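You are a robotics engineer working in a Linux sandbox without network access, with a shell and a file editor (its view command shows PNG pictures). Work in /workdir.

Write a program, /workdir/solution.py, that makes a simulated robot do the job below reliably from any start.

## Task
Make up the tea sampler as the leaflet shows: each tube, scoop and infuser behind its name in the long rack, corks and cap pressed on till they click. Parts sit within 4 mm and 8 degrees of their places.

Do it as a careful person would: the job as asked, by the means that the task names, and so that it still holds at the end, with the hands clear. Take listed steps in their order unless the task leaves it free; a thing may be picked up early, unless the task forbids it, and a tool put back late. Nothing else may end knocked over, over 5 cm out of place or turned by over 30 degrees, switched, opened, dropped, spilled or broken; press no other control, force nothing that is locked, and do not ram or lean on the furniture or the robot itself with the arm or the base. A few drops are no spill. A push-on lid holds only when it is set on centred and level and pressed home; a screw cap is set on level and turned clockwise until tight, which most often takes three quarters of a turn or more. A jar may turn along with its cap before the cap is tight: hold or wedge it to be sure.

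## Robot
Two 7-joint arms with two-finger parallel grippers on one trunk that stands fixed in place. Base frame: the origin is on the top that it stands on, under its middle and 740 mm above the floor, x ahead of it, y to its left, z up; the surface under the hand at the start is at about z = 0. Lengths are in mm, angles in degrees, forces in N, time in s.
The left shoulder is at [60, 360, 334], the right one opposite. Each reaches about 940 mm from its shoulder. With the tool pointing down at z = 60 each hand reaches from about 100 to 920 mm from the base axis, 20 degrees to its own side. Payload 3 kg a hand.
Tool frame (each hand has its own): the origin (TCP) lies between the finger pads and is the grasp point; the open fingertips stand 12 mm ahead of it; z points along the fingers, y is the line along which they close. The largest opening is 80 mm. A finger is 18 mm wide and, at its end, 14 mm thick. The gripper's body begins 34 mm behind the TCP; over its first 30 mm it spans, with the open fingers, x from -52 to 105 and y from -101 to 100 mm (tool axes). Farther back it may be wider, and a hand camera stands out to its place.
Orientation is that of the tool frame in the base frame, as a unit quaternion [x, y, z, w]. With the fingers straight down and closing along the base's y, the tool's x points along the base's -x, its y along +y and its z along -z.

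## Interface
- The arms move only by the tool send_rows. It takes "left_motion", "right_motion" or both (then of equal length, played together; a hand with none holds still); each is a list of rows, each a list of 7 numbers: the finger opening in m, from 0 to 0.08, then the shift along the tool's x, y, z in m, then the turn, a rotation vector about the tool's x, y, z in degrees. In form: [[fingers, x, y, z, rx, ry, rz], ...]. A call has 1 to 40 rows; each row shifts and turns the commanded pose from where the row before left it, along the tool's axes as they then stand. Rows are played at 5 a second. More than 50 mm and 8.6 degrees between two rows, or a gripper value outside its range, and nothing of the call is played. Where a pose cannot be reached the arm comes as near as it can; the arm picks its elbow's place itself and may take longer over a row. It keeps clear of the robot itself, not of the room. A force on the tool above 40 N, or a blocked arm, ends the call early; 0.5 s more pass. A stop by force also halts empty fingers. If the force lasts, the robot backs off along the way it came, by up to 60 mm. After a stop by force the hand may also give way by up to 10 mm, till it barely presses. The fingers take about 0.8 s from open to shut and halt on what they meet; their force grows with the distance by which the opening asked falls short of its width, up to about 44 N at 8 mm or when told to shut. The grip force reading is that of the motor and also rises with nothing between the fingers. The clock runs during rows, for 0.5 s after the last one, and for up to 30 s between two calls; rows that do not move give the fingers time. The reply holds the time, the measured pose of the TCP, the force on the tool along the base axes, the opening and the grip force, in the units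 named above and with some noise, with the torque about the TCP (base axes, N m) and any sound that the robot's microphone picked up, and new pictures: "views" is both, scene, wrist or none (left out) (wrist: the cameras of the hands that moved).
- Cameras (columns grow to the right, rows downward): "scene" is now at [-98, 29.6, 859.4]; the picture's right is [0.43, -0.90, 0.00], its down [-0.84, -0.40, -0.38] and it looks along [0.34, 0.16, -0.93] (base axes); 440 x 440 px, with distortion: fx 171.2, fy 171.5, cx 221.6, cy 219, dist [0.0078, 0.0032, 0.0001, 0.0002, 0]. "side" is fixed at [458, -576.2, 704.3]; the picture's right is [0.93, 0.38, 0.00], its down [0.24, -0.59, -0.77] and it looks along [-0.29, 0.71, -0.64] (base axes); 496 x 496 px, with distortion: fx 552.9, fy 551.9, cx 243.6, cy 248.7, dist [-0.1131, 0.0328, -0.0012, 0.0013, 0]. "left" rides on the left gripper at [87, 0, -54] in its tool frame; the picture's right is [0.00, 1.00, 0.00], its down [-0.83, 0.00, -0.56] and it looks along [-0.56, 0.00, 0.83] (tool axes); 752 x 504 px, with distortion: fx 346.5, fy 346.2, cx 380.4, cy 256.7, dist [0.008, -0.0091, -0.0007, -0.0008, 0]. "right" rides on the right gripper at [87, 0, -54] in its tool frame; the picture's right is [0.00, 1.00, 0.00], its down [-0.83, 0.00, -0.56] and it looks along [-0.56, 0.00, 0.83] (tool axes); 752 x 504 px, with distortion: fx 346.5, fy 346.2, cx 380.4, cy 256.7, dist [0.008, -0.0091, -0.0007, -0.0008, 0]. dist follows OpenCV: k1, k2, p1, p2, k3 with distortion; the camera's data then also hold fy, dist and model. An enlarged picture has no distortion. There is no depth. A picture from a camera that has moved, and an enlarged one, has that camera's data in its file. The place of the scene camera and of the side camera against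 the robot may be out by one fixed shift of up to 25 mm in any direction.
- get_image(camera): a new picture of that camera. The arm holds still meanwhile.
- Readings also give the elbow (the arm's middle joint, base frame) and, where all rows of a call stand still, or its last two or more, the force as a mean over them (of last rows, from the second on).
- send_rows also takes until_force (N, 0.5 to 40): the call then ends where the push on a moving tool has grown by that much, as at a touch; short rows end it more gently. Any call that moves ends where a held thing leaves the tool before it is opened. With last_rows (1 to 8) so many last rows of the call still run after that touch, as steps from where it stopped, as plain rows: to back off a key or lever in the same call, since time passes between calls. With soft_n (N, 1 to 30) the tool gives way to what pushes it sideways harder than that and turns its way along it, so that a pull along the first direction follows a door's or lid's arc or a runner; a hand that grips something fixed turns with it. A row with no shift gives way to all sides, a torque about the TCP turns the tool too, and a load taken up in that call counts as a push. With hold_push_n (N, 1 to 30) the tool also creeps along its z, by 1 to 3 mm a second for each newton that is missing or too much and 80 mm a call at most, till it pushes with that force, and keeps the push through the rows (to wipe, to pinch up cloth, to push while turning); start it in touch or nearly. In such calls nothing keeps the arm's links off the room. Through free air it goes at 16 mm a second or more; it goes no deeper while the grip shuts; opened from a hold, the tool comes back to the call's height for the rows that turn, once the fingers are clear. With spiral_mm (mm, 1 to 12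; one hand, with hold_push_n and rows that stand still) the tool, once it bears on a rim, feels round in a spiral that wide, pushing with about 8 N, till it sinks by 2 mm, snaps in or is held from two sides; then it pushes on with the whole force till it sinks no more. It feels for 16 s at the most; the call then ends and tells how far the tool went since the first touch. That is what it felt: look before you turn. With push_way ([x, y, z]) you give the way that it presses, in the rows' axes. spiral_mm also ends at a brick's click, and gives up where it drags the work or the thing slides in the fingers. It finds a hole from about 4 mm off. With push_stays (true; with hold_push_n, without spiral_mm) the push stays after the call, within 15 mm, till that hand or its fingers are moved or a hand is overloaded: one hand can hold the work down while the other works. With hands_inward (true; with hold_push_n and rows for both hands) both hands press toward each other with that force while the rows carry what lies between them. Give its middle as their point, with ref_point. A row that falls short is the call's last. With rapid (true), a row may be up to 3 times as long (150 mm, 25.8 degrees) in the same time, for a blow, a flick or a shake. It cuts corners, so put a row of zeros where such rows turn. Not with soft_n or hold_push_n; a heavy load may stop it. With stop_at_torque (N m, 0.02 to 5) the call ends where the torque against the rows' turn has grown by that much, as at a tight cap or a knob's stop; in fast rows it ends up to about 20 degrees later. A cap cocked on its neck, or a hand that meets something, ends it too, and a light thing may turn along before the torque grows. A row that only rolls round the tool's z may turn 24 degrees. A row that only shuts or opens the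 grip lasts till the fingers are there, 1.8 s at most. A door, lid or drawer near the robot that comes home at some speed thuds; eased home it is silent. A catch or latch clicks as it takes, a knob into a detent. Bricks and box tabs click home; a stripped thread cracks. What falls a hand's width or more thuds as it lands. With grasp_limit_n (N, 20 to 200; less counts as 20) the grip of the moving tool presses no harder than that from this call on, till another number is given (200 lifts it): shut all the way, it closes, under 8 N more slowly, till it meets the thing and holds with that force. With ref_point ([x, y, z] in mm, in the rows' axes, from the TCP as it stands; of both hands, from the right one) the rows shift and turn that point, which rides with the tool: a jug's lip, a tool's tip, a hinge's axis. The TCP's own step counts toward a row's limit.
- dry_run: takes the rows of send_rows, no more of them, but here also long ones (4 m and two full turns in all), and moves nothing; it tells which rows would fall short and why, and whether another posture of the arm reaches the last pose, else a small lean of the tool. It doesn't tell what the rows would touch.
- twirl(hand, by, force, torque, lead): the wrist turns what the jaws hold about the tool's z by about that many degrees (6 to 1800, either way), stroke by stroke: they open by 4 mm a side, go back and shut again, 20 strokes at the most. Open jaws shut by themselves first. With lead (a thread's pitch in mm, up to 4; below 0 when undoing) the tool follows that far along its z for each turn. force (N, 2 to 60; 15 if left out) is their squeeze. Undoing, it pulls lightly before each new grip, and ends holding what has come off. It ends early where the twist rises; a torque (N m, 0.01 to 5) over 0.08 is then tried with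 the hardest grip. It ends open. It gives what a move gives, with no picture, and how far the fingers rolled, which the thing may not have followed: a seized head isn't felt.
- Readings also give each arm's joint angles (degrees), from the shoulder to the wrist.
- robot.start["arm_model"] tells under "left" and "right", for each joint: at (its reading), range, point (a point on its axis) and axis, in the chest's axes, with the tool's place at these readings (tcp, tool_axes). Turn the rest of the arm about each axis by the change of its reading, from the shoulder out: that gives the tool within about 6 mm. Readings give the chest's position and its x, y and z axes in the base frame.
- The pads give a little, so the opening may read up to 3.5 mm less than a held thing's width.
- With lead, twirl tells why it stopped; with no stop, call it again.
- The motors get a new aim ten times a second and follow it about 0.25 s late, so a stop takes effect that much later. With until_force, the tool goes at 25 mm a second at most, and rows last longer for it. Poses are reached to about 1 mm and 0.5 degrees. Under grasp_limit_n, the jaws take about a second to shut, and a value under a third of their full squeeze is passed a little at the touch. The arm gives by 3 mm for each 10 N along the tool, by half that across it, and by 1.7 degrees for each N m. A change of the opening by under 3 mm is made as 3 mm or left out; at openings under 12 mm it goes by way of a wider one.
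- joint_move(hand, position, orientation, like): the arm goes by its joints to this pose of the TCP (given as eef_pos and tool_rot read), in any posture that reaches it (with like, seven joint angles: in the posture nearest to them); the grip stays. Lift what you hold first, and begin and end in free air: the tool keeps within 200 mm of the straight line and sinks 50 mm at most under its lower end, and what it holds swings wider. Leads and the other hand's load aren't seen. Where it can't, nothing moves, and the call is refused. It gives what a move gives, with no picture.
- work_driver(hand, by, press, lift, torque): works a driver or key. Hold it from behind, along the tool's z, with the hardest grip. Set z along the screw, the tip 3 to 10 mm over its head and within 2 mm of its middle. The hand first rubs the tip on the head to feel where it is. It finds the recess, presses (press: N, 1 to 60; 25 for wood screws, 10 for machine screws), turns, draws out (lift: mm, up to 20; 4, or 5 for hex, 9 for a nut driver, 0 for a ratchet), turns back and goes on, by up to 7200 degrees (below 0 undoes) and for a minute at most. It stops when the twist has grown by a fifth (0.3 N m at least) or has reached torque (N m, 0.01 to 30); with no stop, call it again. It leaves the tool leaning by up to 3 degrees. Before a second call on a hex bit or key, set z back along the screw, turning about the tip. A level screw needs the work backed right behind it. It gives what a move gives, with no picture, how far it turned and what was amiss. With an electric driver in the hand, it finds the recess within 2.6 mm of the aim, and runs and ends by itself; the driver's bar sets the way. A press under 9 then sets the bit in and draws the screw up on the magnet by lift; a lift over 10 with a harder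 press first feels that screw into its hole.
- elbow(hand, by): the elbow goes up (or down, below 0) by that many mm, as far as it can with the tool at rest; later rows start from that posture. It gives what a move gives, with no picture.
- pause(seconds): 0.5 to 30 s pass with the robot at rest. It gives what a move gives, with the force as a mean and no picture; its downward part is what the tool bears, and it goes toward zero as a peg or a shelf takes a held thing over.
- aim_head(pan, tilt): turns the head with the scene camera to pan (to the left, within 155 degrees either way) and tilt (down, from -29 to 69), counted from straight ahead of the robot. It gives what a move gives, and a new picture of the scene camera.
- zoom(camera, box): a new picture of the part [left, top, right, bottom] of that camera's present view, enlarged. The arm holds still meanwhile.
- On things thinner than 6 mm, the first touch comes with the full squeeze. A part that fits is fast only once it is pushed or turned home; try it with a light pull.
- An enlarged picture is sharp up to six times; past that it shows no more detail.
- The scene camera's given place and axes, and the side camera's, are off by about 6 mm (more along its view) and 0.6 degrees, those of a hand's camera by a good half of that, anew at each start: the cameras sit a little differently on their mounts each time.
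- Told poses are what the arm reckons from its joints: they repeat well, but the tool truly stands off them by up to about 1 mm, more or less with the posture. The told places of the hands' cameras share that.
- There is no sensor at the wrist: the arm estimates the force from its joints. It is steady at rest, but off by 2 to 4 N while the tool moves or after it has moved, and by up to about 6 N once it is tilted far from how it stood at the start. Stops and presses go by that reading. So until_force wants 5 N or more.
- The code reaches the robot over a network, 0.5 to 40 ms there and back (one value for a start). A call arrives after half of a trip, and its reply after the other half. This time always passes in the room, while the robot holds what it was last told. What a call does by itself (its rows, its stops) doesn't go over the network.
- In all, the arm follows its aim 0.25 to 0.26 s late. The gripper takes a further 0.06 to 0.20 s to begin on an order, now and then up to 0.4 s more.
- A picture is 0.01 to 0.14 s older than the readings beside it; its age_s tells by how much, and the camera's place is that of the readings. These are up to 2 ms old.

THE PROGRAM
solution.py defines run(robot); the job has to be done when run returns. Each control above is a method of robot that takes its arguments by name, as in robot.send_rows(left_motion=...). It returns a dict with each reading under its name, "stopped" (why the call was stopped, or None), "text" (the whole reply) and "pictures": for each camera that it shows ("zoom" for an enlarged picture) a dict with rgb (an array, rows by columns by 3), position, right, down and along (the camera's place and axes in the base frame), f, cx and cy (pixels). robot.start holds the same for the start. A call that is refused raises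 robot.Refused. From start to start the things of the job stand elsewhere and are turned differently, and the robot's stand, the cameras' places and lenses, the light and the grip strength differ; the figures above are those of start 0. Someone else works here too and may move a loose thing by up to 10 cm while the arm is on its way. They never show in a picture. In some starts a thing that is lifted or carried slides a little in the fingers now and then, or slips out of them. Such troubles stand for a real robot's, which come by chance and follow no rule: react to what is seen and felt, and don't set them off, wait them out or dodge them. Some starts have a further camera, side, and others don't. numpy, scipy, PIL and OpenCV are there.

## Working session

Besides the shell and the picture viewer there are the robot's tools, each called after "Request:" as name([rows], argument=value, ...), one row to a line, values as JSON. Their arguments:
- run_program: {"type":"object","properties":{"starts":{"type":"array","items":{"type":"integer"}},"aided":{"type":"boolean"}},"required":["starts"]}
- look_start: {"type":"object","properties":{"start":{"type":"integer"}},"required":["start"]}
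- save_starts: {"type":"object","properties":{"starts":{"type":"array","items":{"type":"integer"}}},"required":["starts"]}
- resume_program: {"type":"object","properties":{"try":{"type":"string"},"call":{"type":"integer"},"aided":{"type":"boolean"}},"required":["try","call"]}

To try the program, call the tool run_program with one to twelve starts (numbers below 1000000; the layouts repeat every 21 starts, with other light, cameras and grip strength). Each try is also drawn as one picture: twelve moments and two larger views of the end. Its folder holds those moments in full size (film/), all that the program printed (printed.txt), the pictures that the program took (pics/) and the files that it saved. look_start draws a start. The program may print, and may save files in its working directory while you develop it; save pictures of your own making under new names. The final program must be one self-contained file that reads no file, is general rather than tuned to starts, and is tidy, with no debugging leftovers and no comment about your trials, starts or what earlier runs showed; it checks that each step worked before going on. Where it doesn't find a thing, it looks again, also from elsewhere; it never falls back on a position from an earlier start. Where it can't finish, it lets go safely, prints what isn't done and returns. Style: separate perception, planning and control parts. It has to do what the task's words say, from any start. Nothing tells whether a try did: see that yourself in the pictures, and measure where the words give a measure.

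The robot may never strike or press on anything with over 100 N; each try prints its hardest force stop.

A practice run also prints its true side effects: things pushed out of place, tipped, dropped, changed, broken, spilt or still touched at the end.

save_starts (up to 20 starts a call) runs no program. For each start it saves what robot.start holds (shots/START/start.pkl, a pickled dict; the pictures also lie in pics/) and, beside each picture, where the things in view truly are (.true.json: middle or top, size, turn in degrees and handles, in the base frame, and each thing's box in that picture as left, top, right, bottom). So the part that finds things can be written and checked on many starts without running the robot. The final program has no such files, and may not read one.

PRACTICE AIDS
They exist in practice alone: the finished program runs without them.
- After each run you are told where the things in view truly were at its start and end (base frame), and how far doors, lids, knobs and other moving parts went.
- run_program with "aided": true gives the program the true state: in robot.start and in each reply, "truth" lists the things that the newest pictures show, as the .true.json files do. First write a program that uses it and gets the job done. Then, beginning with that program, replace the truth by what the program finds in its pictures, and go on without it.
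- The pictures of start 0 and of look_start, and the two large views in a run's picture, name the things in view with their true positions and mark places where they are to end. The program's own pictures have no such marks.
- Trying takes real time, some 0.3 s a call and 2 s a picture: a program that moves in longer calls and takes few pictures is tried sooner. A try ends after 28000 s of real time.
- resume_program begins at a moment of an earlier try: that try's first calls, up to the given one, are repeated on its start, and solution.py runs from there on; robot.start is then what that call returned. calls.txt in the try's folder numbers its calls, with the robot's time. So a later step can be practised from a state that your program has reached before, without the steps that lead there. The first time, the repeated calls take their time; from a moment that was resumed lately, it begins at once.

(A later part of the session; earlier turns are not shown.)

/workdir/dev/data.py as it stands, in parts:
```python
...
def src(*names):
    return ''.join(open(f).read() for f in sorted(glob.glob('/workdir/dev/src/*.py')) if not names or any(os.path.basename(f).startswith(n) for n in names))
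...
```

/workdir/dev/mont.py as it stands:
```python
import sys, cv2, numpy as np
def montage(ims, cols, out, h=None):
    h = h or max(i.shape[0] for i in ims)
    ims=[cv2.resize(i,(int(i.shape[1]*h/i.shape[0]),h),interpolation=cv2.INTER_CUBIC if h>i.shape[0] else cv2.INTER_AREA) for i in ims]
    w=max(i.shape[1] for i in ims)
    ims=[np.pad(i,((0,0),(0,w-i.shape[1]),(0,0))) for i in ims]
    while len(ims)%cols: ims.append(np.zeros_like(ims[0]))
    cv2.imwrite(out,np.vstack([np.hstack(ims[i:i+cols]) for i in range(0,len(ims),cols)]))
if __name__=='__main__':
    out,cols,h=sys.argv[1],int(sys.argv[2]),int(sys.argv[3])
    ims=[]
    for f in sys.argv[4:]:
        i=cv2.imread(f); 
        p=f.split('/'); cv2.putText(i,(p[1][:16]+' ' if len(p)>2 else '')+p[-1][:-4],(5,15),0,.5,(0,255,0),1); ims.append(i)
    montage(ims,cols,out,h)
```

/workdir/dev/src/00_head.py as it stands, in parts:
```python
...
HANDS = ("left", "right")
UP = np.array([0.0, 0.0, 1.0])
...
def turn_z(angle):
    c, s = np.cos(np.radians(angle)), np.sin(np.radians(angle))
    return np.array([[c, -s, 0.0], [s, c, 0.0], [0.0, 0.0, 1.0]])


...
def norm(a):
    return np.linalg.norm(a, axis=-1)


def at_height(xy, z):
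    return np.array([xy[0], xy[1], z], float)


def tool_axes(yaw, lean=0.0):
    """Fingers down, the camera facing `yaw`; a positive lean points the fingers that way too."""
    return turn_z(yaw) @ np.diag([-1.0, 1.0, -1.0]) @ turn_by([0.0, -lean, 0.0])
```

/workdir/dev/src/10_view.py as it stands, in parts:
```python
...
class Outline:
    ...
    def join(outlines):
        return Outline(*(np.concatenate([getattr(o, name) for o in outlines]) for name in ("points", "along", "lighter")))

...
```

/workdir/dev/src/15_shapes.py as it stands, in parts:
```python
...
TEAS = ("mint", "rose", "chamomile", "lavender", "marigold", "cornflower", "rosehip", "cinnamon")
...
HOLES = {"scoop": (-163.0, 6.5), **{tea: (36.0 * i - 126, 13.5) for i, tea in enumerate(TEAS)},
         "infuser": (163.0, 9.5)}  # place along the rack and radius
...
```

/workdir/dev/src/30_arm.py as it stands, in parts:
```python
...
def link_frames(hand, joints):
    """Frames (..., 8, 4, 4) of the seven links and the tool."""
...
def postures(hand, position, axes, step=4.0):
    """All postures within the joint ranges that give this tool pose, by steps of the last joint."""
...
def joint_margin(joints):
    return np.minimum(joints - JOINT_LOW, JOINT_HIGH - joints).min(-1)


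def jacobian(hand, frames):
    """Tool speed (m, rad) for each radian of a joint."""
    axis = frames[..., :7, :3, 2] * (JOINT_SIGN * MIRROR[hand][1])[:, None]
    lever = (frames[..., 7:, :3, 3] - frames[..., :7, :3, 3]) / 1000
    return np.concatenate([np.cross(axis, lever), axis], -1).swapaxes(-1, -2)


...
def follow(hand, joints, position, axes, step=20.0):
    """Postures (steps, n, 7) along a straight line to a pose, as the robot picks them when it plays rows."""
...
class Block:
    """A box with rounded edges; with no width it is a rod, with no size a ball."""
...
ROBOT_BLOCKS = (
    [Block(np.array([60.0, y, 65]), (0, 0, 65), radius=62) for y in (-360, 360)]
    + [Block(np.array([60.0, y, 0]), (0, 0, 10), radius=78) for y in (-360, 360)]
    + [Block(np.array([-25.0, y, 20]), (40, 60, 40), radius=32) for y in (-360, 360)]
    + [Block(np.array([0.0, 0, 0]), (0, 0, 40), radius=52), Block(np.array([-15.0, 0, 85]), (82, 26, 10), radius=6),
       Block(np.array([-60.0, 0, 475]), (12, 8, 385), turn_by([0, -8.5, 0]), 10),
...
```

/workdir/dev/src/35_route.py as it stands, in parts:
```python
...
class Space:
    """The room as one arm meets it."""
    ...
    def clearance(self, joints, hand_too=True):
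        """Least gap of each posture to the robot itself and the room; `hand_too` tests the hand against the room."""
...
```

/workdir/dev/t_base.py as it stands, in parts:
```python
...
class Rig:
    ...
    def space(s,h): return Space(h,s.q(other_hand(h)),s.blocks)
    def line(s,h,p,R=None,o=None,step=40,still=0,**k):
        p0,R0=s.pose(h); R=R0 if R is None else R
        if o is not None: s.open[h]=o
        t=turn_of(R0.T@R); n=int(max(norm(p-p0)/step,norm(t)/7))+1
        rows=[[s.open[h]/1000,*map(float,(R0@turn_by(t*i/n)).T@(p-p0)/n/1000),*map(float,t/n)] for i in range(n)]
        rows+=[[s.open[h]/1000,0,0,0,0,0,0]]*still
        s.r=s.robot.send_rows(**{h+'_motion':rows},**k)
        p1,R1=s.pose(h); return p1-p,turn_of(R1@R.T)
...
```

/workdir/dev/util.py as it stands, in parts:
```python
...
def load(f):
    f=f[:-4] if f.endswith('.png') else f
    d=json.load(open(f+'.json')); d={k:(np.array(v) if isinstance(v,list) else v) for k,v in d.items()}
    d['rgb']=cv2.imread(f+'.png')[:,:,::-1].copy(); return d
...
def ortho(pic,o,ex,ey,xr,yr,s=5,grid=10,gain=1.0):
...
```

View /workdir/runs/007_start1/film.png

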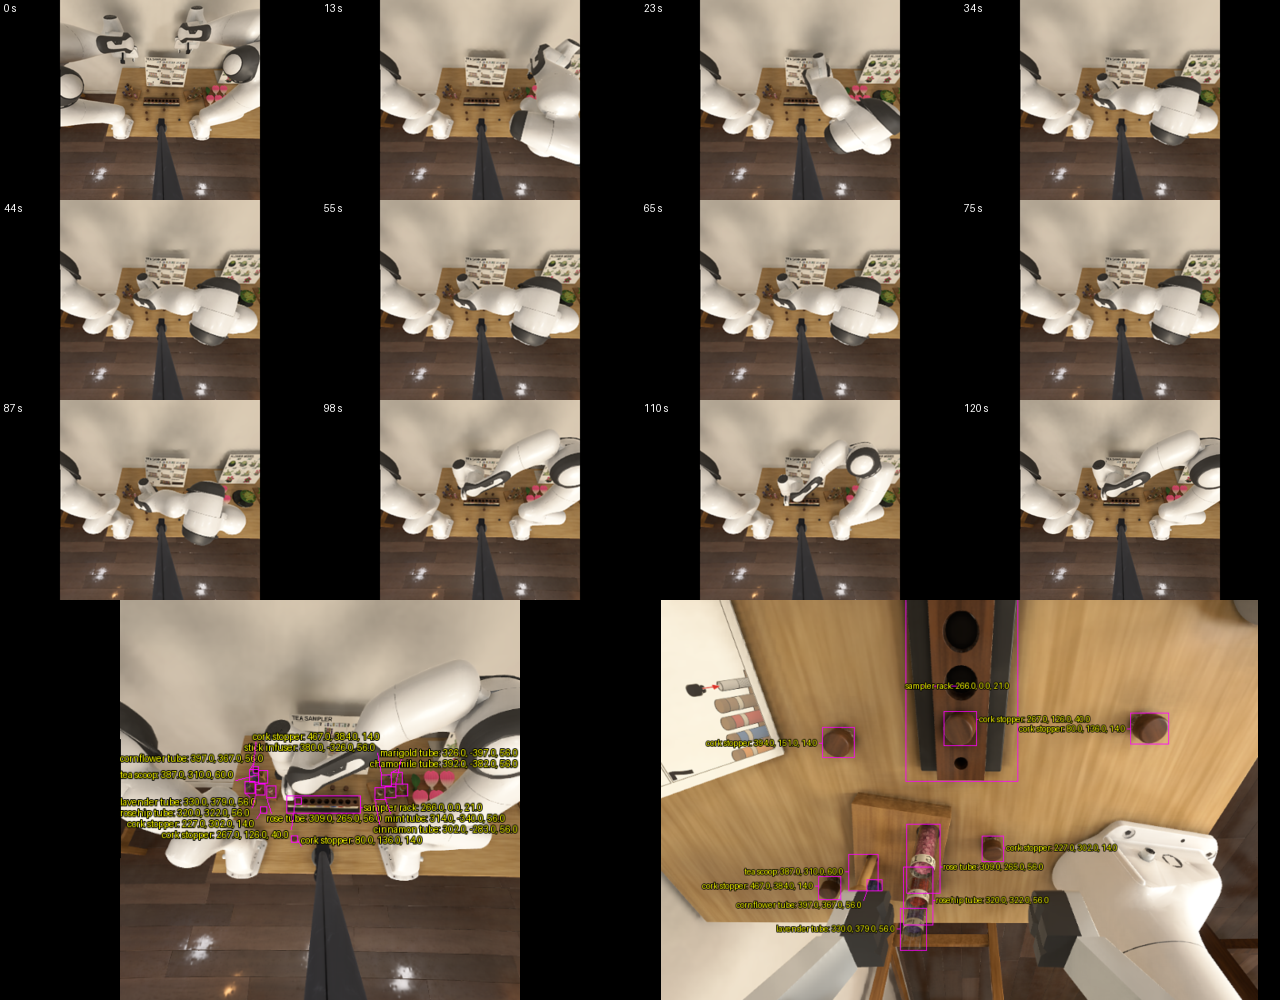

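```bash
cd /workdir; ls runs/004_start2/pics | grep png | tr '\n' ' '; ls v | tr '\n' ' '; python3 dev/mont.py v/a.png 3 400 runs/007_start1/pics/0{84,86,87}_right.png runs/007_start1/pics/0{10,88,92}_right.png
```

```text
000_left.png 000_right.png 000_scene.png 000_side.png 005_zoom.png 007_zoom.png 011_left.png 016_right.png 017_right.png 019_zoom.png 022_zoom.png 024_zoom.png 027_right.png 028_zoom.png 029_zoom.png 031_right.png 032_zoom.png 036_zoom.png 038_zoom.png a.png b.png side0.png side1.png side2.png side3.png side4.png 
```

View /workdir/v/a.png

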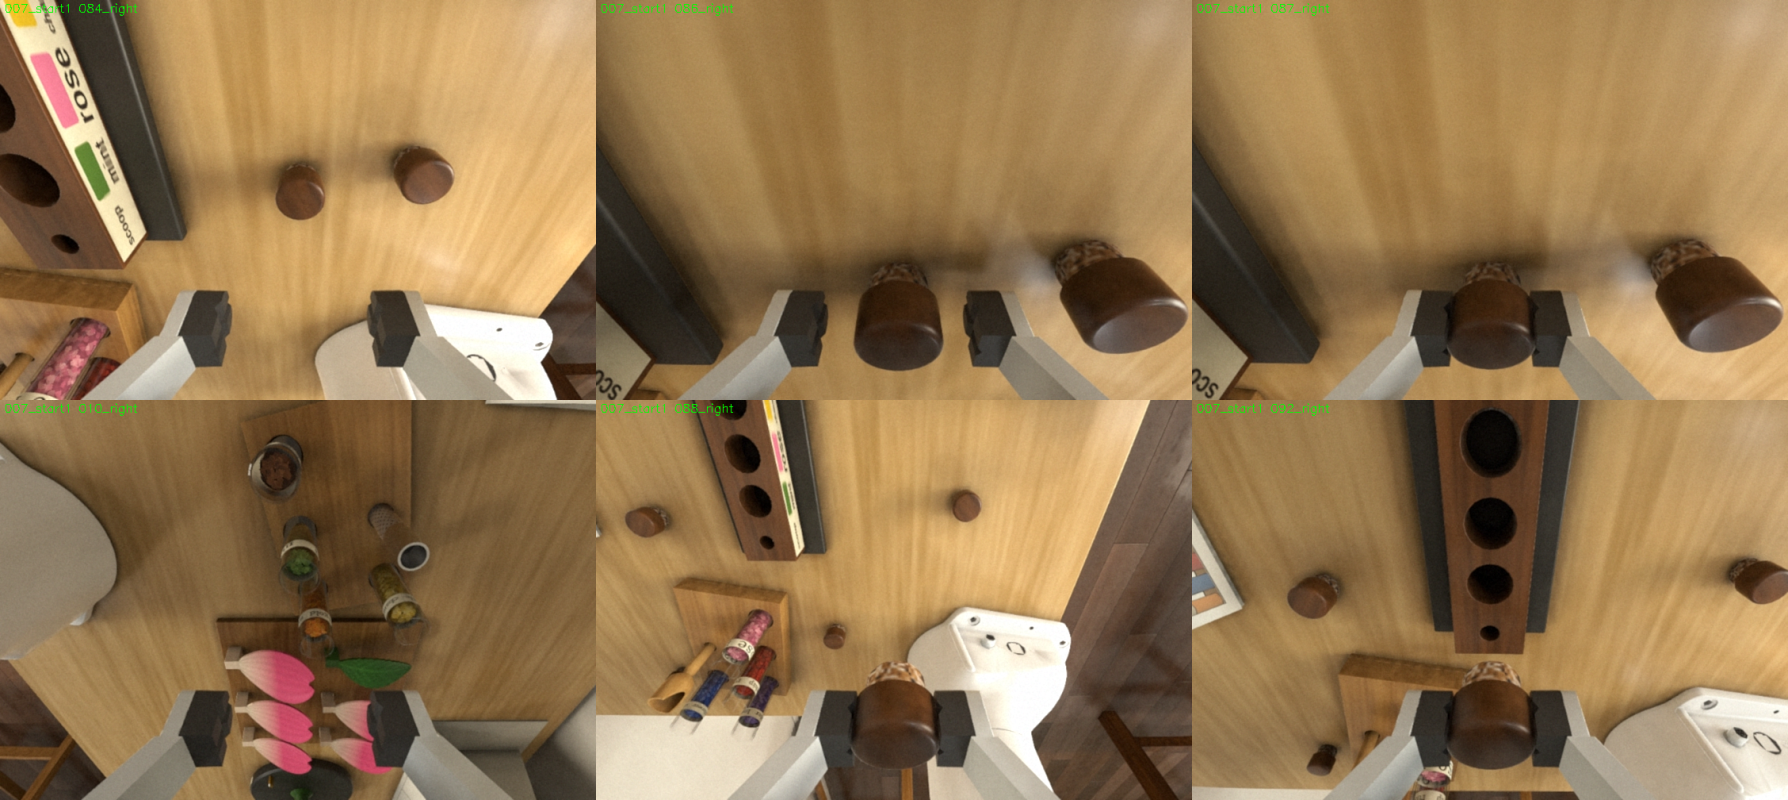

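```bash
cd /workdir; cat > dev/layouts.py <<'EOF'
import json, glob, numpy as np
def layout(n):
    out=[]
    for f in sorted(glob.glob(f'/workdir/shots/{n}/pics/*.true.json')):
        d=json.load(open(f)); d=d if isinstance(d,list) else d.get('things',d)
        for t in d:
            if not any(t['name']==o['name'] and np.allclose(t['centre'],o['centre'],atol=3) for o in out): out.append(t)
    return out
if __name__=='__main__':
    for n in range(20):
        L=layout(n); print(n,len(L),sum('cork' in t['name'] for t in L),sum('tube' in t['name'] for t in L),[(t['name'],t['centre'],t['size']) for t in L if not any(k in t['name'] for k in('cork','tube','rack','scoop','stick'))])
EOF
python3 dev/layouts.py; python3 dev/mont.py v/a.png 3 420 runs/004_start2/pics/0{05,07,19,22,24,28}_zoom.png
```

```text
0 16 5 8 []
1 16 5 8 []
2 16 5 8 []
3 16 5 8 []
4 16 5 8 []
5 16 5 8 []
6 16 5 8 []
7 16 5 8 []
8 16 5 8 []
9 16 5 8 []
10 16 5 8 []
11 16 5 8 []
12 16 5 8 []
13 16 5 8 []
14 16 5 8 []
15 16 5 8 []
16 16 5 8 []
17 16 5 8 []
18 16 5 8 []
19 16 5 8 []
```

View /workdir/v/a.png

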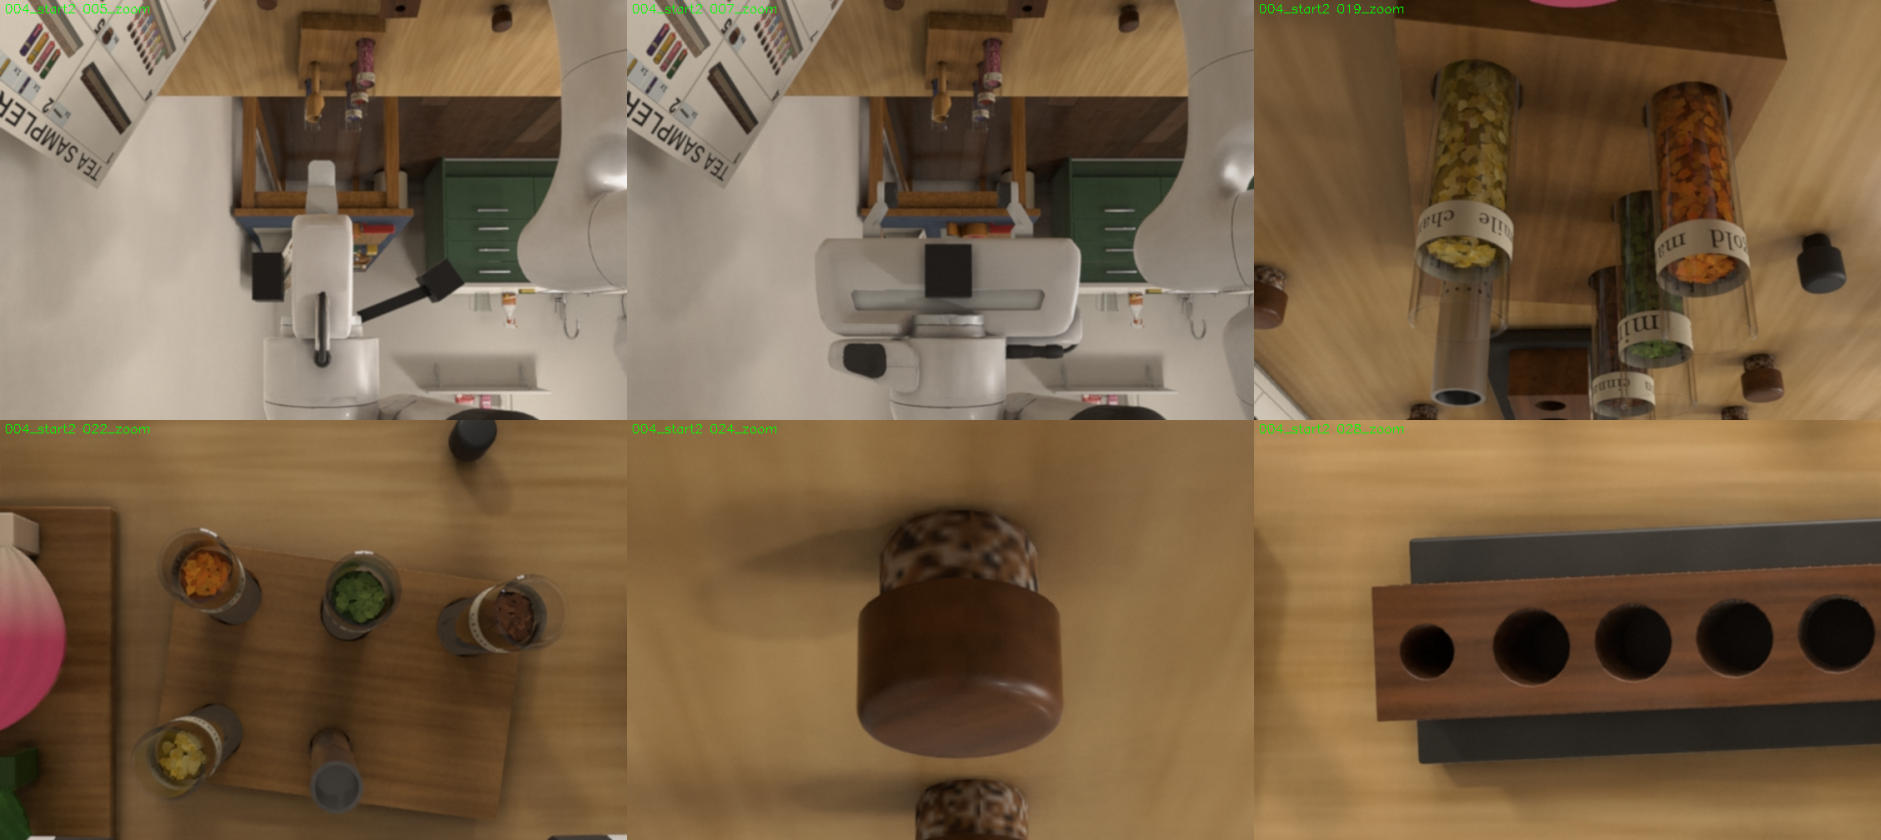

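```bash
cd /workdir; cat > dev/src/40_reach.py <<'EOF'
# ======================================================================== planning: grasps

@dataclass
class Can:
    """An upright cylinder."""
    centre: np.ndarray
    low: float
    high: float
    radius: float

    def distance(self, points):
        out = norm(points[..., :2] - self.centre[:2]) - self.radius
        over = np.maximum(points[..., 2] - self.high, self.low - points[..., 2])
        return np.hypot(np.maximum(out, 0), np.maximum(over, 0)) + np.minimum(np.maximum(out, over), 0)


def skin(x, y, z, pitch):
    """Points on the faces of the box that spans these three ranges."""
    ticks = [np.linspace(a, b, int(np.ceil((b - a) / pitch)) + 1) for a, b in (x, y, z)]
    grid = np.stack(np.meshgrid(*ticks, indexing="ij"), -1)
    outer = np.ones(grid.shape[:3], bool)
    outer[1:-1, 1:-1, 1:-1] = False
    return grid[outer]


HAND_BODY = np.concatenate([skin((-22, 22), (-102, 102), (-100, -34), 11), skin((-52, -28), (-19, 19), (-82, -42), 9),
                            skin((22, 72), (-6, 6), (-95, -68), 12), skin((76, 108), (-20, 20), (-76, -43), 9)])


def finger_points(opening):
    finger = np.concatenate([skin((-9, 9), (0, 14), (-6, 12), 4.7), skin((-10, 10), (3, 20), (-18, -8), 6),
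                             skin((-11, 11), (6, 27), (-34, -20), 7)]) + [0, opening / 2, 0]
    return np.concatenate([finger, finger * [1, -1, 1]])


def least_distance(points, blocks):
    return np.min([block.distance(points).min(-1) for block in blocks], 0)


@dataclass
class Stance:
    """How a hand stands at a spot, the posture from which it comes straight down there, and how good that is."""
    hand: str
    yaw: float
    lean: float
    hover: np.ndarray
    mark: float

    @property
    def axes(self):
        return tool_axes(self.yaw, self.lean)


def hand_room(point, lean, yaws, opening, blocks):
    """For each yaw, 1 if the hand has ample room at this point and above it, 0 or less if it has none."""
    blocks = [block for block in blocks + ROBOT_BLOCKS if block.distance(point + 60 * UP) < 200]
    axes = np.array([tool_axes(yaw, lean).T for yaw in yaws])
    fingers = least_distance(finger_points(opening) @ axes + point, blocks)
    body = np.min([least_distance(HAND_BODY @ axes + point + rise * UP, blocks) for rise in (0, 45)], 0)
    return np.minimum(np.minimum((fingers - 1.5) / 4, (body - 2.5) / 5), 1)


def stances(space, point, lean, yaws, opening, rise):
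    """The usable stances with the TCP at this point, best first."""
    found = []
    for yaw, room in zip(yaws, hand_room(point, lean, yaws, opening, space.blocks)):
        axes = tool_axes(yaw, lean)
        low = postures(space.hand, point, axes) if room > 0 else []
        if len(low):
            comfort = space.comfort(low[None], hand_too=False)
            low = low[[i for i in np.argsort(-comfort)[:16] if comfort[i] > 0]]
        if len(low):
            path = np.concatenate([low[None], follow(space.hand, low, point + rise * UP, axes, step=40.0)])
            for hover, comfort in zip(path[-1], space.comfort(path, hand_too=False)):
                if comfort > 0:
                    found.append(Stance(space.hand, yaw, lean, hover, min(comfort, room)))
    return sorted(found, key=lambda stance: -stance.mark)

EOF
cat > dev/ev_reach.py <<'EOF'
import sys,time; sys.path.insert(0,'dev')
from data import *; from layouts import layout
exec(src())
PARK=np.array([-70.,-15,0,125,0,70,-20])
def world(L):
    B=[Block(np.array([300.,0,-50]),(600,1500,50))]
    rack=[t for t in L if 'rack' in t['name']][0]; c=at_height(rack['centre'],0); A=turn_z(rack['yaw'])
    B+=[Block(c,(182,24,42),A),Block(c,(188,45,6),A)]
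    th={t['name'].split()[0] if 'tube' in t['name'] else t['name'].split()[1]:t for t in L if 'cork' not in t['name'] and 'rack' not in t['name']}
    cans={k:Can(np.array(t['centre']),0,t['foot_top_z'][1],t['size'][0]/2) for k,t in th.items()}
    corks=[np.array(t['centre']) for t in L if 'cork' in t['name']]
    for i,p in enumerate(corks): cans['cork%d'%i]=Can(p,0,27,13.5)
    for a,b in (('rosehip','scoop'),('mint','infuser')):
        pa,pb=cans[a].centre,cans[b].centre; d=pb-pa
        B.append(Block(at_height((pa+pb)/2,0),(56,82,25),turn_z(np.degrees(np.arctan2(d[1],d[0])))))
    return B,cans,(lambda n:c+A@[HOLES[n][0],0,0]),rack['yaw']
Y=np.arange(-180,180,15.)
def best(h,p,lean,yaws,o,B,rise=130):
    s=stances(Space(h,PARK,B),p,lean,yaws,o,rise); return s[0].mark if s else 0
if __name__=='__main__':
  for n in map(int,sys.argv[1:]):
    B,cans,hole,ry=world(layout(n)); line=[]; t0=time.time()
    for k in TEAS+('scoop','infuser'):
        p=at_height(cans.pop(k).centre,97); H=at_height(hole(k),97); res=[]; A=B+list(cans.values())
        for lean in (0,15,30,-15):
            for h in HANDS:
                a=best(h,p,lean,Y,42,A); b=best(h,H,lean,Y,32,A) if a>0 else 0
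                res.append((min(a,b),h[0],lean))
            if max(res)[0]>.45: break
        m=max(res); line.append('%s %s%d %.2f'%(k[:5],m[1],m[2],m[0])); cans[k+'_']=Can(H,0,106,13.5)
    print(n,' | '.join(line),round(time.time()-t0),flush=True)
EOF
export OMP_NUM_THREADS=1 OPENBLAS_NUM_THREADS=1; (python3 dev/ev_reach.py 0 1 2 3 4 5 6 7 8 9 > /tmp/a.txt &  python3 dev/ev_reach.py 10 11 12 13 14 15 16 17 18 19 > /tmp/b.txt; wait); cat /tmp/a.txt /tmp/b.txt
```

```text
0 mint r30 0.00 | rose r30 0.00 | chamo r15 0.45 | laven l30 0.49 | marig l30 1.00 | cornf l15 0.54 | roseh l30 0.43 | cinna l0 0.66 | scoop r30 0.00 | infus l0 1.00 12
1 mint l0 0.56 | rose r0 1.00 | chamo r0 0.75 | laven r15 0.76 | marig l15 0.83 | cornf l0 0.78 | roseh r0 0.83 | cinna l0 1.00 | scoop r0 1.00 | infus l0 1.00 8
2 mint r15 1.00 | rose l30 0.64 | chamo r0 0.61 | laven l15 0.47 | marig l15 0.77 | cornf l0 0.54 | roseh l0 0.82 | cinna r0 1.00 | scoop l30 0.56 | infus r0 1.00 10
3 mint l30 0.64 | rose l30 0.23 | chamo l30 0.02 | laven l30 0.02 | marig r15 0.47 | cornf l30 0.48 | roseh l30 0.64 | cinna r0 1.00 | scoop l30 0.74 | infus r0 1.00 15
4 mint r30 0.98 | rose l30 0.15 | chamo r0 0.55 | laven l30 0.71 | marig r0 0.64 | cornf l15 0.62 | roseh l15 0.90 | cinna r0 1.00 | scoop l30 0.43 | infus r0 1.00 12
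5 mint r0 0.48 | rose r15 0.50 | chamo r0 1.00 | laven l30 1.00 | marig l0 1.00 | cornf l0 0.59 | roseh l30 0.79 | cinna l0 1.00 | scoop r15 0.76 | infus l0 1.00 9
6 mint l15 0.90 | rose r0 1.00 | chamo l0 0.69 | laven r15 0.85 | marig l15 0.80 | cornf l0 0.85 | roseh r0 1.00 | cinna l0 1.00 | scoop r0 0.84 | infus l0 1.00 9
7 mint l15 0.66 | rose r0 0.77 | chamo r15 0.61 | laven r15 0.61 | marig r30 0.33 | cornf r0 0.75 | roseh r15 0.69 | cinna l0 0.74 | scoop r0 1.00 | infus l0 0.52 9
8 mint l15 0.51 | rose r15 0.72 | chamo l15 1.00 | laven l30 0.52 | marig l30 0.75 | cornf l15 0.78 | roseh r30 0.95 | cinna l15 0.66 | scoop r15 0.83 | infus l15 0.49 12
9 mint r15 0.54 | rose l30 0.02 | chamo r15 0.95 | laven l30 0.74 | marig r15 0.86 | cornf l15 0.59 | roseh l30 0.77 | cinna r0 1.00 | scoop l30 0.39 | infus r0 1.00 13
10 mint l15 0.99 | rose r0 0.81 | chamo r0 0.81 | laven r30 0.53 | marig r15 0.54 | cornf r15 1.00 | roseh r30 0.62 | cinna l0 1.00 | scoop r0 1.00 | infus r0 0.52 9
11 mint l30 0.52 | rose l30 0.12 | chamo l30 0.10 | laven r30 0.00 | marig r30 0.36 | cornf l30 0.32 | roseh l30 0.52 | cinna r0 1.00 | scoop l30 0.64 | infus r0 1.00 17
12 mint r15 0.45 | rose l30 0.59 | chamo r0 0.61 | laven l0 0.59 | marig l0 0.87 | cornf l0 1.00 | roseh l15 0.83 | cinna l0 1.00 | scoop r30 0.13 | infus l0 1.00 10
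13 mint r15 0.65 | rose r30 0.95 | chamo r0 0.72 | laven l15 0.57 | marig l0 0.81 | cornf l0 0.84 | roseh l30 1.00 | cinna l0 1.00 | scoop l30 0.27 | infus l0 1.00 10
14 mint l30 0.26 | rose r30 0.38 | chamo l15 0.49 | laven l30 0.36 | marig l30 0.29 | cornf r15 0.68 | roseh r30 0.54 | cinna l30 0.63 | scoop r0 0.54 | infus l0 0.51 10
15 mint r15 1.00 | rose l30 0.28 | chamo r0 0.83 | laven l30 0.79 | marig r0 0.53 | cornf l15 0.76 | roseh l0 0.54 | cinna r0 1.00 | scoop l30 0.75 | infus r0 1.00 11
16 mint r15 0.58 | rose r30 0.00 | chamo r0 0.47 | laven l30 0.62 | marig r15 0.98 | cornf l15 0.61 | roseh l30 0.58 | cinna r0 1.00 | scoop l30 0.24 | infus r0 1.00 12
17 mint l15 0.67 | rose r0 1.00 | chamo l0 0.51 | laven l15 0.86 | marig l15 0.64 | cornf l0 1.00 | roseh r0 0.60 | cinna l0 1.00 | scoop r15 0.95 | infus l0 1.00 9
18 mint r0 0.79 | rose l30 0.40 | chamo r0 0.88 | laven l15 0.54 | marig r15 0.87 | cornf l0 0.49 | roseh l15 0.50 | cinna r0 1.00 | scoop l15 0.70 | infus r0 1.00 9
19 mint l15 0.48 | rose r0 0.48 | chamo r0 0.76 | laven r15 0.73 | marig r15 0.61 | cornf r0 0.81 | roseh r0 1.00 | cinna l15 0.95 | scoop l0 0.64 | infus l0 0.58 9
```

```bash
cd /workdir; cat > dev/ev2.py <<'EOF'
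import sys; sys.path.insert(0,'dev')
from ev_reach import *
for n in map(int,sys.argv[1:]):
    B,cans,hole,ry=world(layout(n)); print('layout',n)
    for k in TEAS+('scoop','infuser'):
        p=at_height(cans.pop(k).centre,97); H=at_height(hole(k),97); A=B+list(cans.values()); out=[]; m=0
        for h in HANDS:
            s=h[0]+':'
            for lean in (0,15,30,45,60,-20):
                a=best(h,p,lean,Y,42,A); b=best(h,H,lean,Y,32,A); s+=' %d/%d'%(min(a*10,9),min(b*10,9)); m=max(m,min(a,b))
            out.append(s)
        if m<.5: print('  %-10s'%k,p[:2],H[:2].round(),'  '.join(out),flush=True)
        cans[k+'_']=Can(H,0,106,13.5)
EOF
export OMP_NUM_THREADS=1 OPENBLAS_NUM_THREADS=1; (python3 dev/ev2.py 0 3 4 9 12 > /tmp/a.txt &  python3 dev/ev2.py 11 13 14 15 16 > /tmp/b.txt; wait); cat /tmp/a.txt /tmp/b.txt
```

```text
layout 0
  rose       [176. 466.] [208. 271.] l: 0/0 0/0 0/1 3/4 0/0 0/0  r: 0/0 0/0 0/1 0/5 0/0 0/0
  scoop      [248. 519.] [212. 344.] l: 0/0 4/0 9/0 9/1 9/3 7/0  r: 0/0 0/0 0/0 0/0 0/0 0/0
layout 3
  rose       [164. 587.] [260. 410.] l: 0/0 3/0 5/2 3/2 2/0 7/0  r: 0/0 0/0 0/0 0/0 0/0 0/0
  chamomile  [348. -72.] [260. 374.] l: 9/0 9/0 9/0 9/3 9/0 9/0  r: 9/0 9/0 9/0 9/2 9/0 9/0
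  lavender   [143. 701.] [260. 338.] l: 9/0 9/0 9/0 9/3 9/0 9/0  r: 0/0 0/0 0/2 0/3 0/0 0/0
layout 4
layout 9
  rose       [153. 516.] [266. 322.] l: 0/0 0/0 0/1 2/4 0/0 0/0  r: 0/1 0/1 0/6 0/4 0/0 0/3
layout 12
  scoop      [387. 444.] [264. 266.] l: 8/0 9/0 9/1 9/2 9/4 9/1  r: 0/7 0/9 9/1 9/0 9/0 0/6
layout 11
  rose       [241. 610.] [251. 409.] l: 5/0 8/0 9/1 6/0 6/0 9/0  r: 0/0 0/0 0/0 0/0 0/0 0/0
  chamomile  [361. -52.] [249. 373.] l: 9/0 9/0 9/0 9/0 9/0 9/0  r: 9/0 9/0 9/0 9/0 9/0 9/0
  lavender   [245. 726.] [247. 337.] l: 9/0 9/0 9/0 9/1 9/0 9/0  r: 0/0 0/0 0/0 0/0 0/0 0/0
layout 13
  scoop      [355. 478.] [251. 281.] l: 6/0 9/0 9/2 9/0 9/1 9/0  r: 0/2 0/6 0/6 6/0 9/0 0/2
layout 14
layout 15
layout 16
  rose       [178. 481.] [260. 310.] l: 0/0 0/0 0/1 1/5 0/0 0/0  r: 0/1 0/2 0/6 0/6 0/0 0/2
```

```bash
cd /workdir; cat > dev/ev3.py <<'EOF'
import sys; sys.path.insert(0,'dev')
from ev_reach import *
np.set_printoptions(precision=0,suppress=True,linewidth=200)
def why(h,p,lean,yaws,park,B=[]):
    sp=Space(h,park,B); res=[]
    for yaw in yaws:
        Q=postures(h,p,tool_axes(yaw,lean),2)
        if not len(Q): continue
        jac = jacobian(h, link_frames(h, Q)) * np.array([1, 1, 1, 0.3, 0.3, 0.3])[:, None]
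        ag=np.sqrt(np.maximum(np.linalg.eigvalsh(jac @ jac.swapaxes(1, 2))[:, 0], 0)); cl=sp.clearance(Q,False); m=joint_margin(Q)
        sc=np.minimum.reduce([(m-1)/14,(ag-.012)/.05,(cl-5)/35]); k=sc.argmax()
        res.append((sc[k],'yaw %d m %.0f ag %.3f cl %.0f'%(yaw,m[k],ag[k],cl[k]),Q[k]))
    if res: r=max(res,key=lambda r:r[0]); print('  ',h,lean,round(r[0],2),r[1],r[2])
    else: print('  ',h,lean,'none')
Yr=[45,60,75,90,105,120,135,-45,-60,-75,-90,-105,-120,-135]
for p in ([249,373,97],[251,409,97],[210,307,97],[212,344,97],[253,445,97]):
    print(p)
    for lean in (0,15,30): why('left',np.array(p,float),lean,Yr,PARK)
    for lean in (0,15,30): why('right',np.array(p,float),lean,Yr,np.array([0.,-60,0,110,0,70,0]))
EOF
python3 dev/ev3.py
```

```text
[249, 373, 97]
   left 0 0.27 yaw 60 m 8 ag 0.026 cl 15 [-101.  -10.   84.  166. -145.  -19. -170.]
   left 15 0.72 yaw -90 m 12 ag 0.062 cl 30 [-97.  25.  86. 162. 151. -21. 106.]
   left 30 0.53 yaw 90 m 8 ag 0.100 cl 29 [  98.   39.  -76.  159. -155.  -25.  -92.]
   right 0 0.11 yaw 45 m 17 ag 0.086 cl 9 [-142.  -82. -106.   65.  -76.   79.   56.]
   right 15 1.18 yaw 135 m 22 ag 0.100 cl 46 [ 31.  77.  67.  75. -61.  60. -38.]
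   right 30 1.18 yaw 120 m 33 ag 0.110 cl 46 [ 30.  66.  53.  89. -42.  29. -32.]
[251, 409, 97]
   left 0 0.48 yaw 60 m 8 ag 0.036 cl 23 [-95.  15.  96. 166. 135. -21. -76.]
   left 15 0.79 yaw 105 m 12 ag 0.063 cl 36 [-102.  -25.   94.  162. -151.  -21. -110.]
   left 30 0.67 yaw 90 m 10 ag 0.103 cl 28 [  95.   43.  -85.  164. -141.  -22. -118.]
   right 0 -0.17 yaw 60 m 13 ag 0.046 cl -1 [-130.  -86. -104.   46.  -77.   83.   34.]
   right 15 0.88 yaw 135 m 17 ag 0.077 cl 36 [-141.  -82. -111.   61.  -62.   64.  -42.]
   right 30 1.03 yaw 135 m 16 ag 0.091 cl 41 [-148.  -83. -111.   70.  -53.   50.  -48.]
[210, 307, 97]
   left 0 -0.15 yaw 90 m 0 ag 0.020 cl -0 [ 139.    5. -127.  168. -164.  -15.  -94.]
   left 15 0.5 yaw 105 m 8 ag 0.056 cl 30 [ 105.   22.  -79.  163. -155.  -25.  -74.]
   left 30 0.26 yaw -120 m 5 ag 0.092 cl 14 [ -49.   19.   29.  160. -159.  -28.   20.]
   right 0 0.51 yaw 120 m 21 ag 0.125 cl 23 [ 25.  78.  76.  90. -78.  76.  -8.]
   right 15 1.14 yaw 135 m 43 ag 0.122 cl 45 [ 30.  56.  52.  99. -43.  41. -38.]
   right 30 1.4 yaw 120 m 31 ag 0.105 cl 54 [ 17.  68.  62. 105. -66.  29. -14.]
[212, 344, 97]
   left 0 -0.12 yaw 120 m 0 ag 0.023 cl 1 [-120.    6.  134.  170.  164.  -15.  -30.]
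   left 15 0.51 yaw 120 m 8 ag 0.053 cl 25 [  92.   21.  -80.  164. -156.  -25.  -72.]
   left 30 0.09 yaw 105 m 2 ag 0.102 cl 22 [ 62.  19. -22. 158. 161. -31. -16.]
   right 0 -0.19 yaw 45 m 2 ag 0.113 cl -2 [-149.  -97.  -86.   79.  -98.   92.   64.]
   right 15 0.91 yaw 135 m 21 ag 0.118 cl 37 [ 25.  78.  71.  87. -68.  59. -30.]
   right 30 1.18 yaw 135 m 18 ag 0.118 cl 47 [ 19.  81.  71.  93. -64.  45. -36.]
[253, 445, 97]
   left 0 0.61 yaw 105 m 9 ag 0.042 cl 33 [  52.   17.  -90.  165. -131.  -23. -160.]
   left 15 0.86 yaw 105 m 13 ag 0.063 cl 36 [  69.   24.  -86.  161. -150.  -19. -120.]
   left 30 0.79 yaw -45 m 12 ag 0.074 cl 38 [-121.   24.   52.  162. -152.  -17.   38.]
   right 0 none
   right 15 0.57 yaw 120 m 12 ag 0.047 cl 25 [-132.  -87. -107.   46.  -69.   67.  -30.]
   right 30 1.07 yaw 120 m 21 ag 0.080 cl 42 [ 42.  78.  56.  63. -43.  41. -36.]
```

```bash
cd /workdir; python3 - <<'EOF'
import sys; sys.path.insert(0,'dev')
from ev_reach import *
np.set_printoptions(precision=0,suppress=True,linewidth=200)
for q in ([0,-50,0,70,0,70,0],[0,-55,0,90,0,60,0],[0,-60,0,80,0,40,0]):
    f=link_frames('left',q); print(q,f[[3,5,7],:3,3],f[7,:3,2].round(2)*100)
EOF
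sed -i 's/^PARK=.*/PARK=np.array([0.,-55,0,80,0,60,0])/' dev/ev_reach.py
sed -i 's/\[:16\]/[:40]/' dev/src/40_reach.py
export OMP_NUM_THREADS=1 OPENBLAS_NUM_THREADS=1; (python3 dev/ev2.py 0 3 4 9 12 > /tmp/a.txt &  python3 dev/ev2.py 11 13 14 15 16 > /tmp/b.txt; wait); cat /tmp/a.txt /tmp/b.txt
```

```text
[0, -50, 0, 70, 0, 70, 0] [[-129.  360.  600.]
 [ -75.  360.  989.]
 [ 132.  360. 1077.]] [100.  -0.  -0.]
[0, -55, 0, 90, 0, 60, 0] [[-152.  360.  583.]
 [   1.  360.  945.]
 [ 215.  360. 1014.]] [100.  -0.  -9.]
[0, -60, 0, 80, 0, 40, 0] [[-172.  360.  563.]
 [-119.  360.  953.]
 [  17.  360. 1132.]] [87. -0. 50.]
layout 0
  rose       [176. 466.] [208. 271.] l: 0/0 0/0 0/1 3/4 0/0 0/0  r: 0/0 0/4 0/3 0/7 0/0 0/5
  scoop      [248. 519.] [212. 344.] l: 0/0 4/0 9/0 9/1 9/3 7/0  r: 0/0 0/0 0/0 0/0 4/0 0/0
layout 3
  rose       [164. 587.] [260. 410.] l: 0/0 3/0 5/2 3/2 2/0 7/0  r: 0/0 0/8 0/7 0/8 0/0 0/7
  lavender   [143. 701.] [260. 338.] l: 9/0 9/0 9/0 9/3 9/0 9/0  r: 0/7 0/9 0/9 0/9 0/0 0/8
layout 4
layout 9
  rose       [153. 516.] [266. 322.] l: 0/0 0/0 0/1 2/4 0/0 0/0  r: 0/9 0/9 0/9 0/9 0/1 0/9
layout 12
layout 11
  rose       [241. 610.] [251. 409.] l: 5/0 8/0 9/1 6/0 6/0 9/0  r: 0/0 0/5 0/5 0/6 0/0 0/4
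  lavender   [245. 726.] [247. 337.] l: 9/0 9/0 9/0 9/1 9/0 9/0  r: 0/4 0/8 0/6 0/9 0/0 0/6
layout 13
  scoop      [355. 478.] [251. 281.] l: 6/0 9/0 9/2 9/0 9/1 9/0  r: 0/9 0/9 2/6 9/0 9/0 0/9
layout 14
layout 15
layout 16
  rose       [178. 481.] [260. 310.] l: 0/0 0/0 0/1 1/5 0/0 0/0  r: 0/8 0/9 0/9 0/9 0/0 0/9
```

```bash
cd /workdir; cat > dev/ev4.py <<'EOF'
import sys; sys.path.insert(0,'dev')
from ev_reach import *
np.set_printoptions(precision=0,suppress=True,linewidth=200)
def parts(sp,Q):
    h=sp.hand; jac = jacobian(h, link_frames(h, Q)) * np.array([1, 1, 1, 0.3, 0.3, 0.3])[:, None]
    return joint_margin(Q),1000*np.sqrt(np.maximum(np.linalg.eigvalsh(jac @ jac.swapaxes(1, 2))[:, 0], 0)),sp.clearance(Q,False)
h='left'; sp=Space(h,PARK,[])
for p,leans,yaws in (([260,338,97],(0,15,30),[45,60,75,90,105,120,135,-45,-60,-75,-90,-105,-120,-135]),([176,466,97],(30,45),Y),([178,481,97],(30,45),Y)):
  p=np.array(p,float)
  for lean in leans:
    for rise,out in ((0,0),(45,0),(130,0),(130,60)):
      res=[]
      for yaw in yaws:
        A=tool_axes(yaw,lean); Q=postures(h,p,A,3)
        if not len(Q): continue
        path=Q[None]
        if rise: path=np.concatenate([path,follow(h,Q,p+45*UP,A)])
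        if rise>45:
            u=at_height(p[:2]-[60,360],0); u/=norm(u); path=np.concatenate([path,follow(h,path[-1],p+rise*UP+out*u,A)])
        c=sp.comfort(path,False); k=c.argmax(); res.append((c[k],yaw,path[:,k]))
      if not res: continue
      c,yaw,P=max(res,key=lambda r:r[0]); print(p,lean,rise,out,'c %.2f'%c,yaw,P[0],P[-1],*[(int(x[0]),int(x.min())) for x in parts(sp,P)])
EOF
python3 dev/ev4.py
```

```text
[260. 338.  97.] 0 0 0 c 0.51 -45 [ 107.  -15.  -86.  166.  134.  -21. -160.] [ 107.  -15.  -86.  166.  134.  -21. -160.] (8, 8) (37, 37) (27, 27)
[260. 338.  97.] 0 45 0 c 0.23 105 [  82.   10.  -87.  163. -147.  -19. -112.] [ 118.   15. -123.  163. -152.  -29. -105.] (10, 4) (27, 24) (29, 13)
[260. 338.  97.] 0 130 0 c -0.99 -60 [  76.    7.  -78.  162. -156.  -18.   95.] [ 140.   27. -145.  159. -159.  -46.   96.] (7, -12) (22, 10) (32, 2)
[260. 338.  97.] 0 130 60 c -0.87 45 [  76.    7.  -78.  162. -156.  -18. -160.] [ 133.   15. -134.  148. -164.  -44. -148.] (7, -11) (22, 10) (32, 27)
[260. 338.  97.] 15 0 0 c 0.68 90 [  95.   25.  -82.  160. -152.  -22. -103.] [  95.   25.  -82.  160. -152.  -22. -103.] (10, 10) (65, 65) (39, 39)
[260. 338.  97.] 15 45 0 c 0.31 75 [-11.   7.  51. 167. 126. -24. -13.] [-22.  -6.  52. 162. 159. -27. -56.] (6, 5) (34, 33) (37, 36)
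[260. 338.  97.] 15 130 0 c -0.34 -45 [  55.  -10.  -81.  171. -145.   -7.   74.] [  -1.  -29.   -9.  164. -167.  -37.  116.] (2, -3) (20, 20) (-5, -5)
[260. 338.  97.] 15 130 60 c -0.22 -45 [  51.  -10.  -80.  172. -139.   -7.   65.] [   0.  -18.   -7.  154. -163.  -35.  115.] (1, -2) (19, 19) (-1, -1)
[260. 338.  97.] 30 0 0 c 0.68 -75 [ -93.   24.   52.  164. -151.  -17.   35.] [ -93.   24.   52.  164. -151.  -17.   35.] (10, 10) (72, 72) (28, 28)
[260. 338.  97.] 30 45 0 c 0.31 -135 [ 105.   77.  -88.  169.   79.  106. -199.] [ 107.   79.  -99.  169.   70.  110. -198.] (5, 5) (116, 116) (21, 20)
[260. 338.  97.] 30 130 0 c 0.31 -135 [ 105.   77.  -88.  169.   79.  106. -199.] [ 106.   82. -117.  164.   53.  118. -197.] (5, 5) (116, 116) (21, 18)
[260. 338.  97.] 30 130 60 c 0.31 -135 [ 105.   77.  -88.  169.   79.  106. -199.] [  99.   78. -112.  155.   58.  117. -195.] (5, 5) (116, 116) (21, 20)
[176. 466.  97.] 30 0 0 c 0.23 -60.0 [-109.   19.   29.  159. -160.  -29.   20.] [-109.   19.   29.  159. -160.  -29.   20.] (4, 4) (93, 93) (14, 14)
[176. 466.  97.] 30 45 0 c -0.04 -165.0 [-88. -86. 100. 173.  72.  97. 113.] [-87. -89.  89. 174.  61. 101. 112.] (0, 0) (110, 110) (35, 32)
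[176. 466.  97.] 30 130 0 c -0.04 -165.0 [-88. -86. 100. 173.  72.  97. 113.] [-91. -94.  69. 170.  42. 108. 107.] (0, 0) (110, 110) (35, 29)
[176. 466.  97.] 30 130 60 c -0.04 -165.0 [-88. -86. 100. 173.  72.  97. 113.] [-104.  -90.   73.  160.   45.  104.  105.] (0, 0) (110, 110) (35, 32)
[176. 466.  97.] 45 0 0 c 0.66 -135.0 [-149.   61.   82.  164.  -53.   89. -133.] [-149.   61.   82.  164.  -53.   89. -133.] (10, 10) (123, 123) (27, 27)
[176. 466.  97.] 45 45 0 c 0.63 -135.0 [  30.  -68.  -99.  163.  -55.   94. -130.] [  26.  -69.  -89.  164.  -48.   99. -130.] (10, 10) (132, 131) (26, 26)
[176. 466.  97.] 45 130 0 c 0.63 -135.0 [  30.  -68.  -99.  163.  -55.   94. -130.] [  22.  -73.  -72.  162.  -33.  109. -128.] (10, 10) (132, 131) (26, 26)
[176. 466.  97.] 45 130 60 c 0.63 -135.0 [  30.  -68.  -99.  163.  -55.   94. -130.] [  33.  -69.  -77.  152.  -34.  107. -129.] (10, 10) (132, 131) (26, 26)
[178. 481.  97.] 30 0 0 c 0.22 -45.0 [-123.   20.   35.  161. -156.  -26.   23.] [-123.   20.   35.  161. -156.  -26.   23.] (7, 7) (83, 83) (12, 12)
[178. 481.  97.] 30 45 0 c 0.09 -150.0 [-100.  -95.  100.  169.   74.  107.  116.] [-100.  -97.   90.  169.   64.  110.  114.] (2, 2) (116, 116) (36, 36)
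[178. 481.  97.] 30 130 0 c 0.08 -165.0 [ 87.  87. -80. 171.  72.  96. 110.] [  84.   94. -109.  168.   42.  107.  104.] (2, 2) (116, 116) (36, 34)
[178. 481.  97.] 30 130 60 c 0.08 -165.0 [ 87.  87. -80. 171.  72.  96. 110.] [  71.   90. -106.  159.   46.  103.  102.] (2, 2) (116, 116) (36, 36)
[178. 481.  97.] 45 0 0 c 0.94 -135.0 [  28.  -85. -101.  159.  -62.  109. -124.] [  28.  -85. -101.  159.  -62.  109. -124.] (14, 14) (148, 148) (38, 38)
[178. 481.  97.] 45 45 0 c 0.92 -135.0 [  28.  -85. -101.  159.  -62.  109. -124.] [  27.  -85.  -92.  160.  -54.  112. -123.] (14, 13) (148, 148) (38, 38)
[178. 481.  97.] 45 130 0 c 0.88 -135.0 [  29.  -77. -100.  160.  -59.  102. -127.] [  25.  -79.  -75.  159.  -36.  114. -124.] (14, 13) (146, 145) (38, 38)
[178. 481.  97.] 45 130 60 c 0.92 -135.0 [  28.  -85. -101.  159.  -62.  109. -124.] [  37.  -83.  -79.  148.  -40.  117. -121.] (14, 13) (148, 148) (38, 38)
```

```bash
cd /workdir; python3 - <<'EOF'
import sys; sys.path.insert(0,'dev')
from util import *; from mont import montage
ims=[ortho(load('runs/006_start1/pics/%s.png'%n),[0,0,20],[0,-1,0],[1,0,0],(-50,450),(0,400),s=1.8,grid=50) for n in ('035_right','037_right')]
montage(ims,2,'v/a.png')
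EOF
```

```text
(no output)
```

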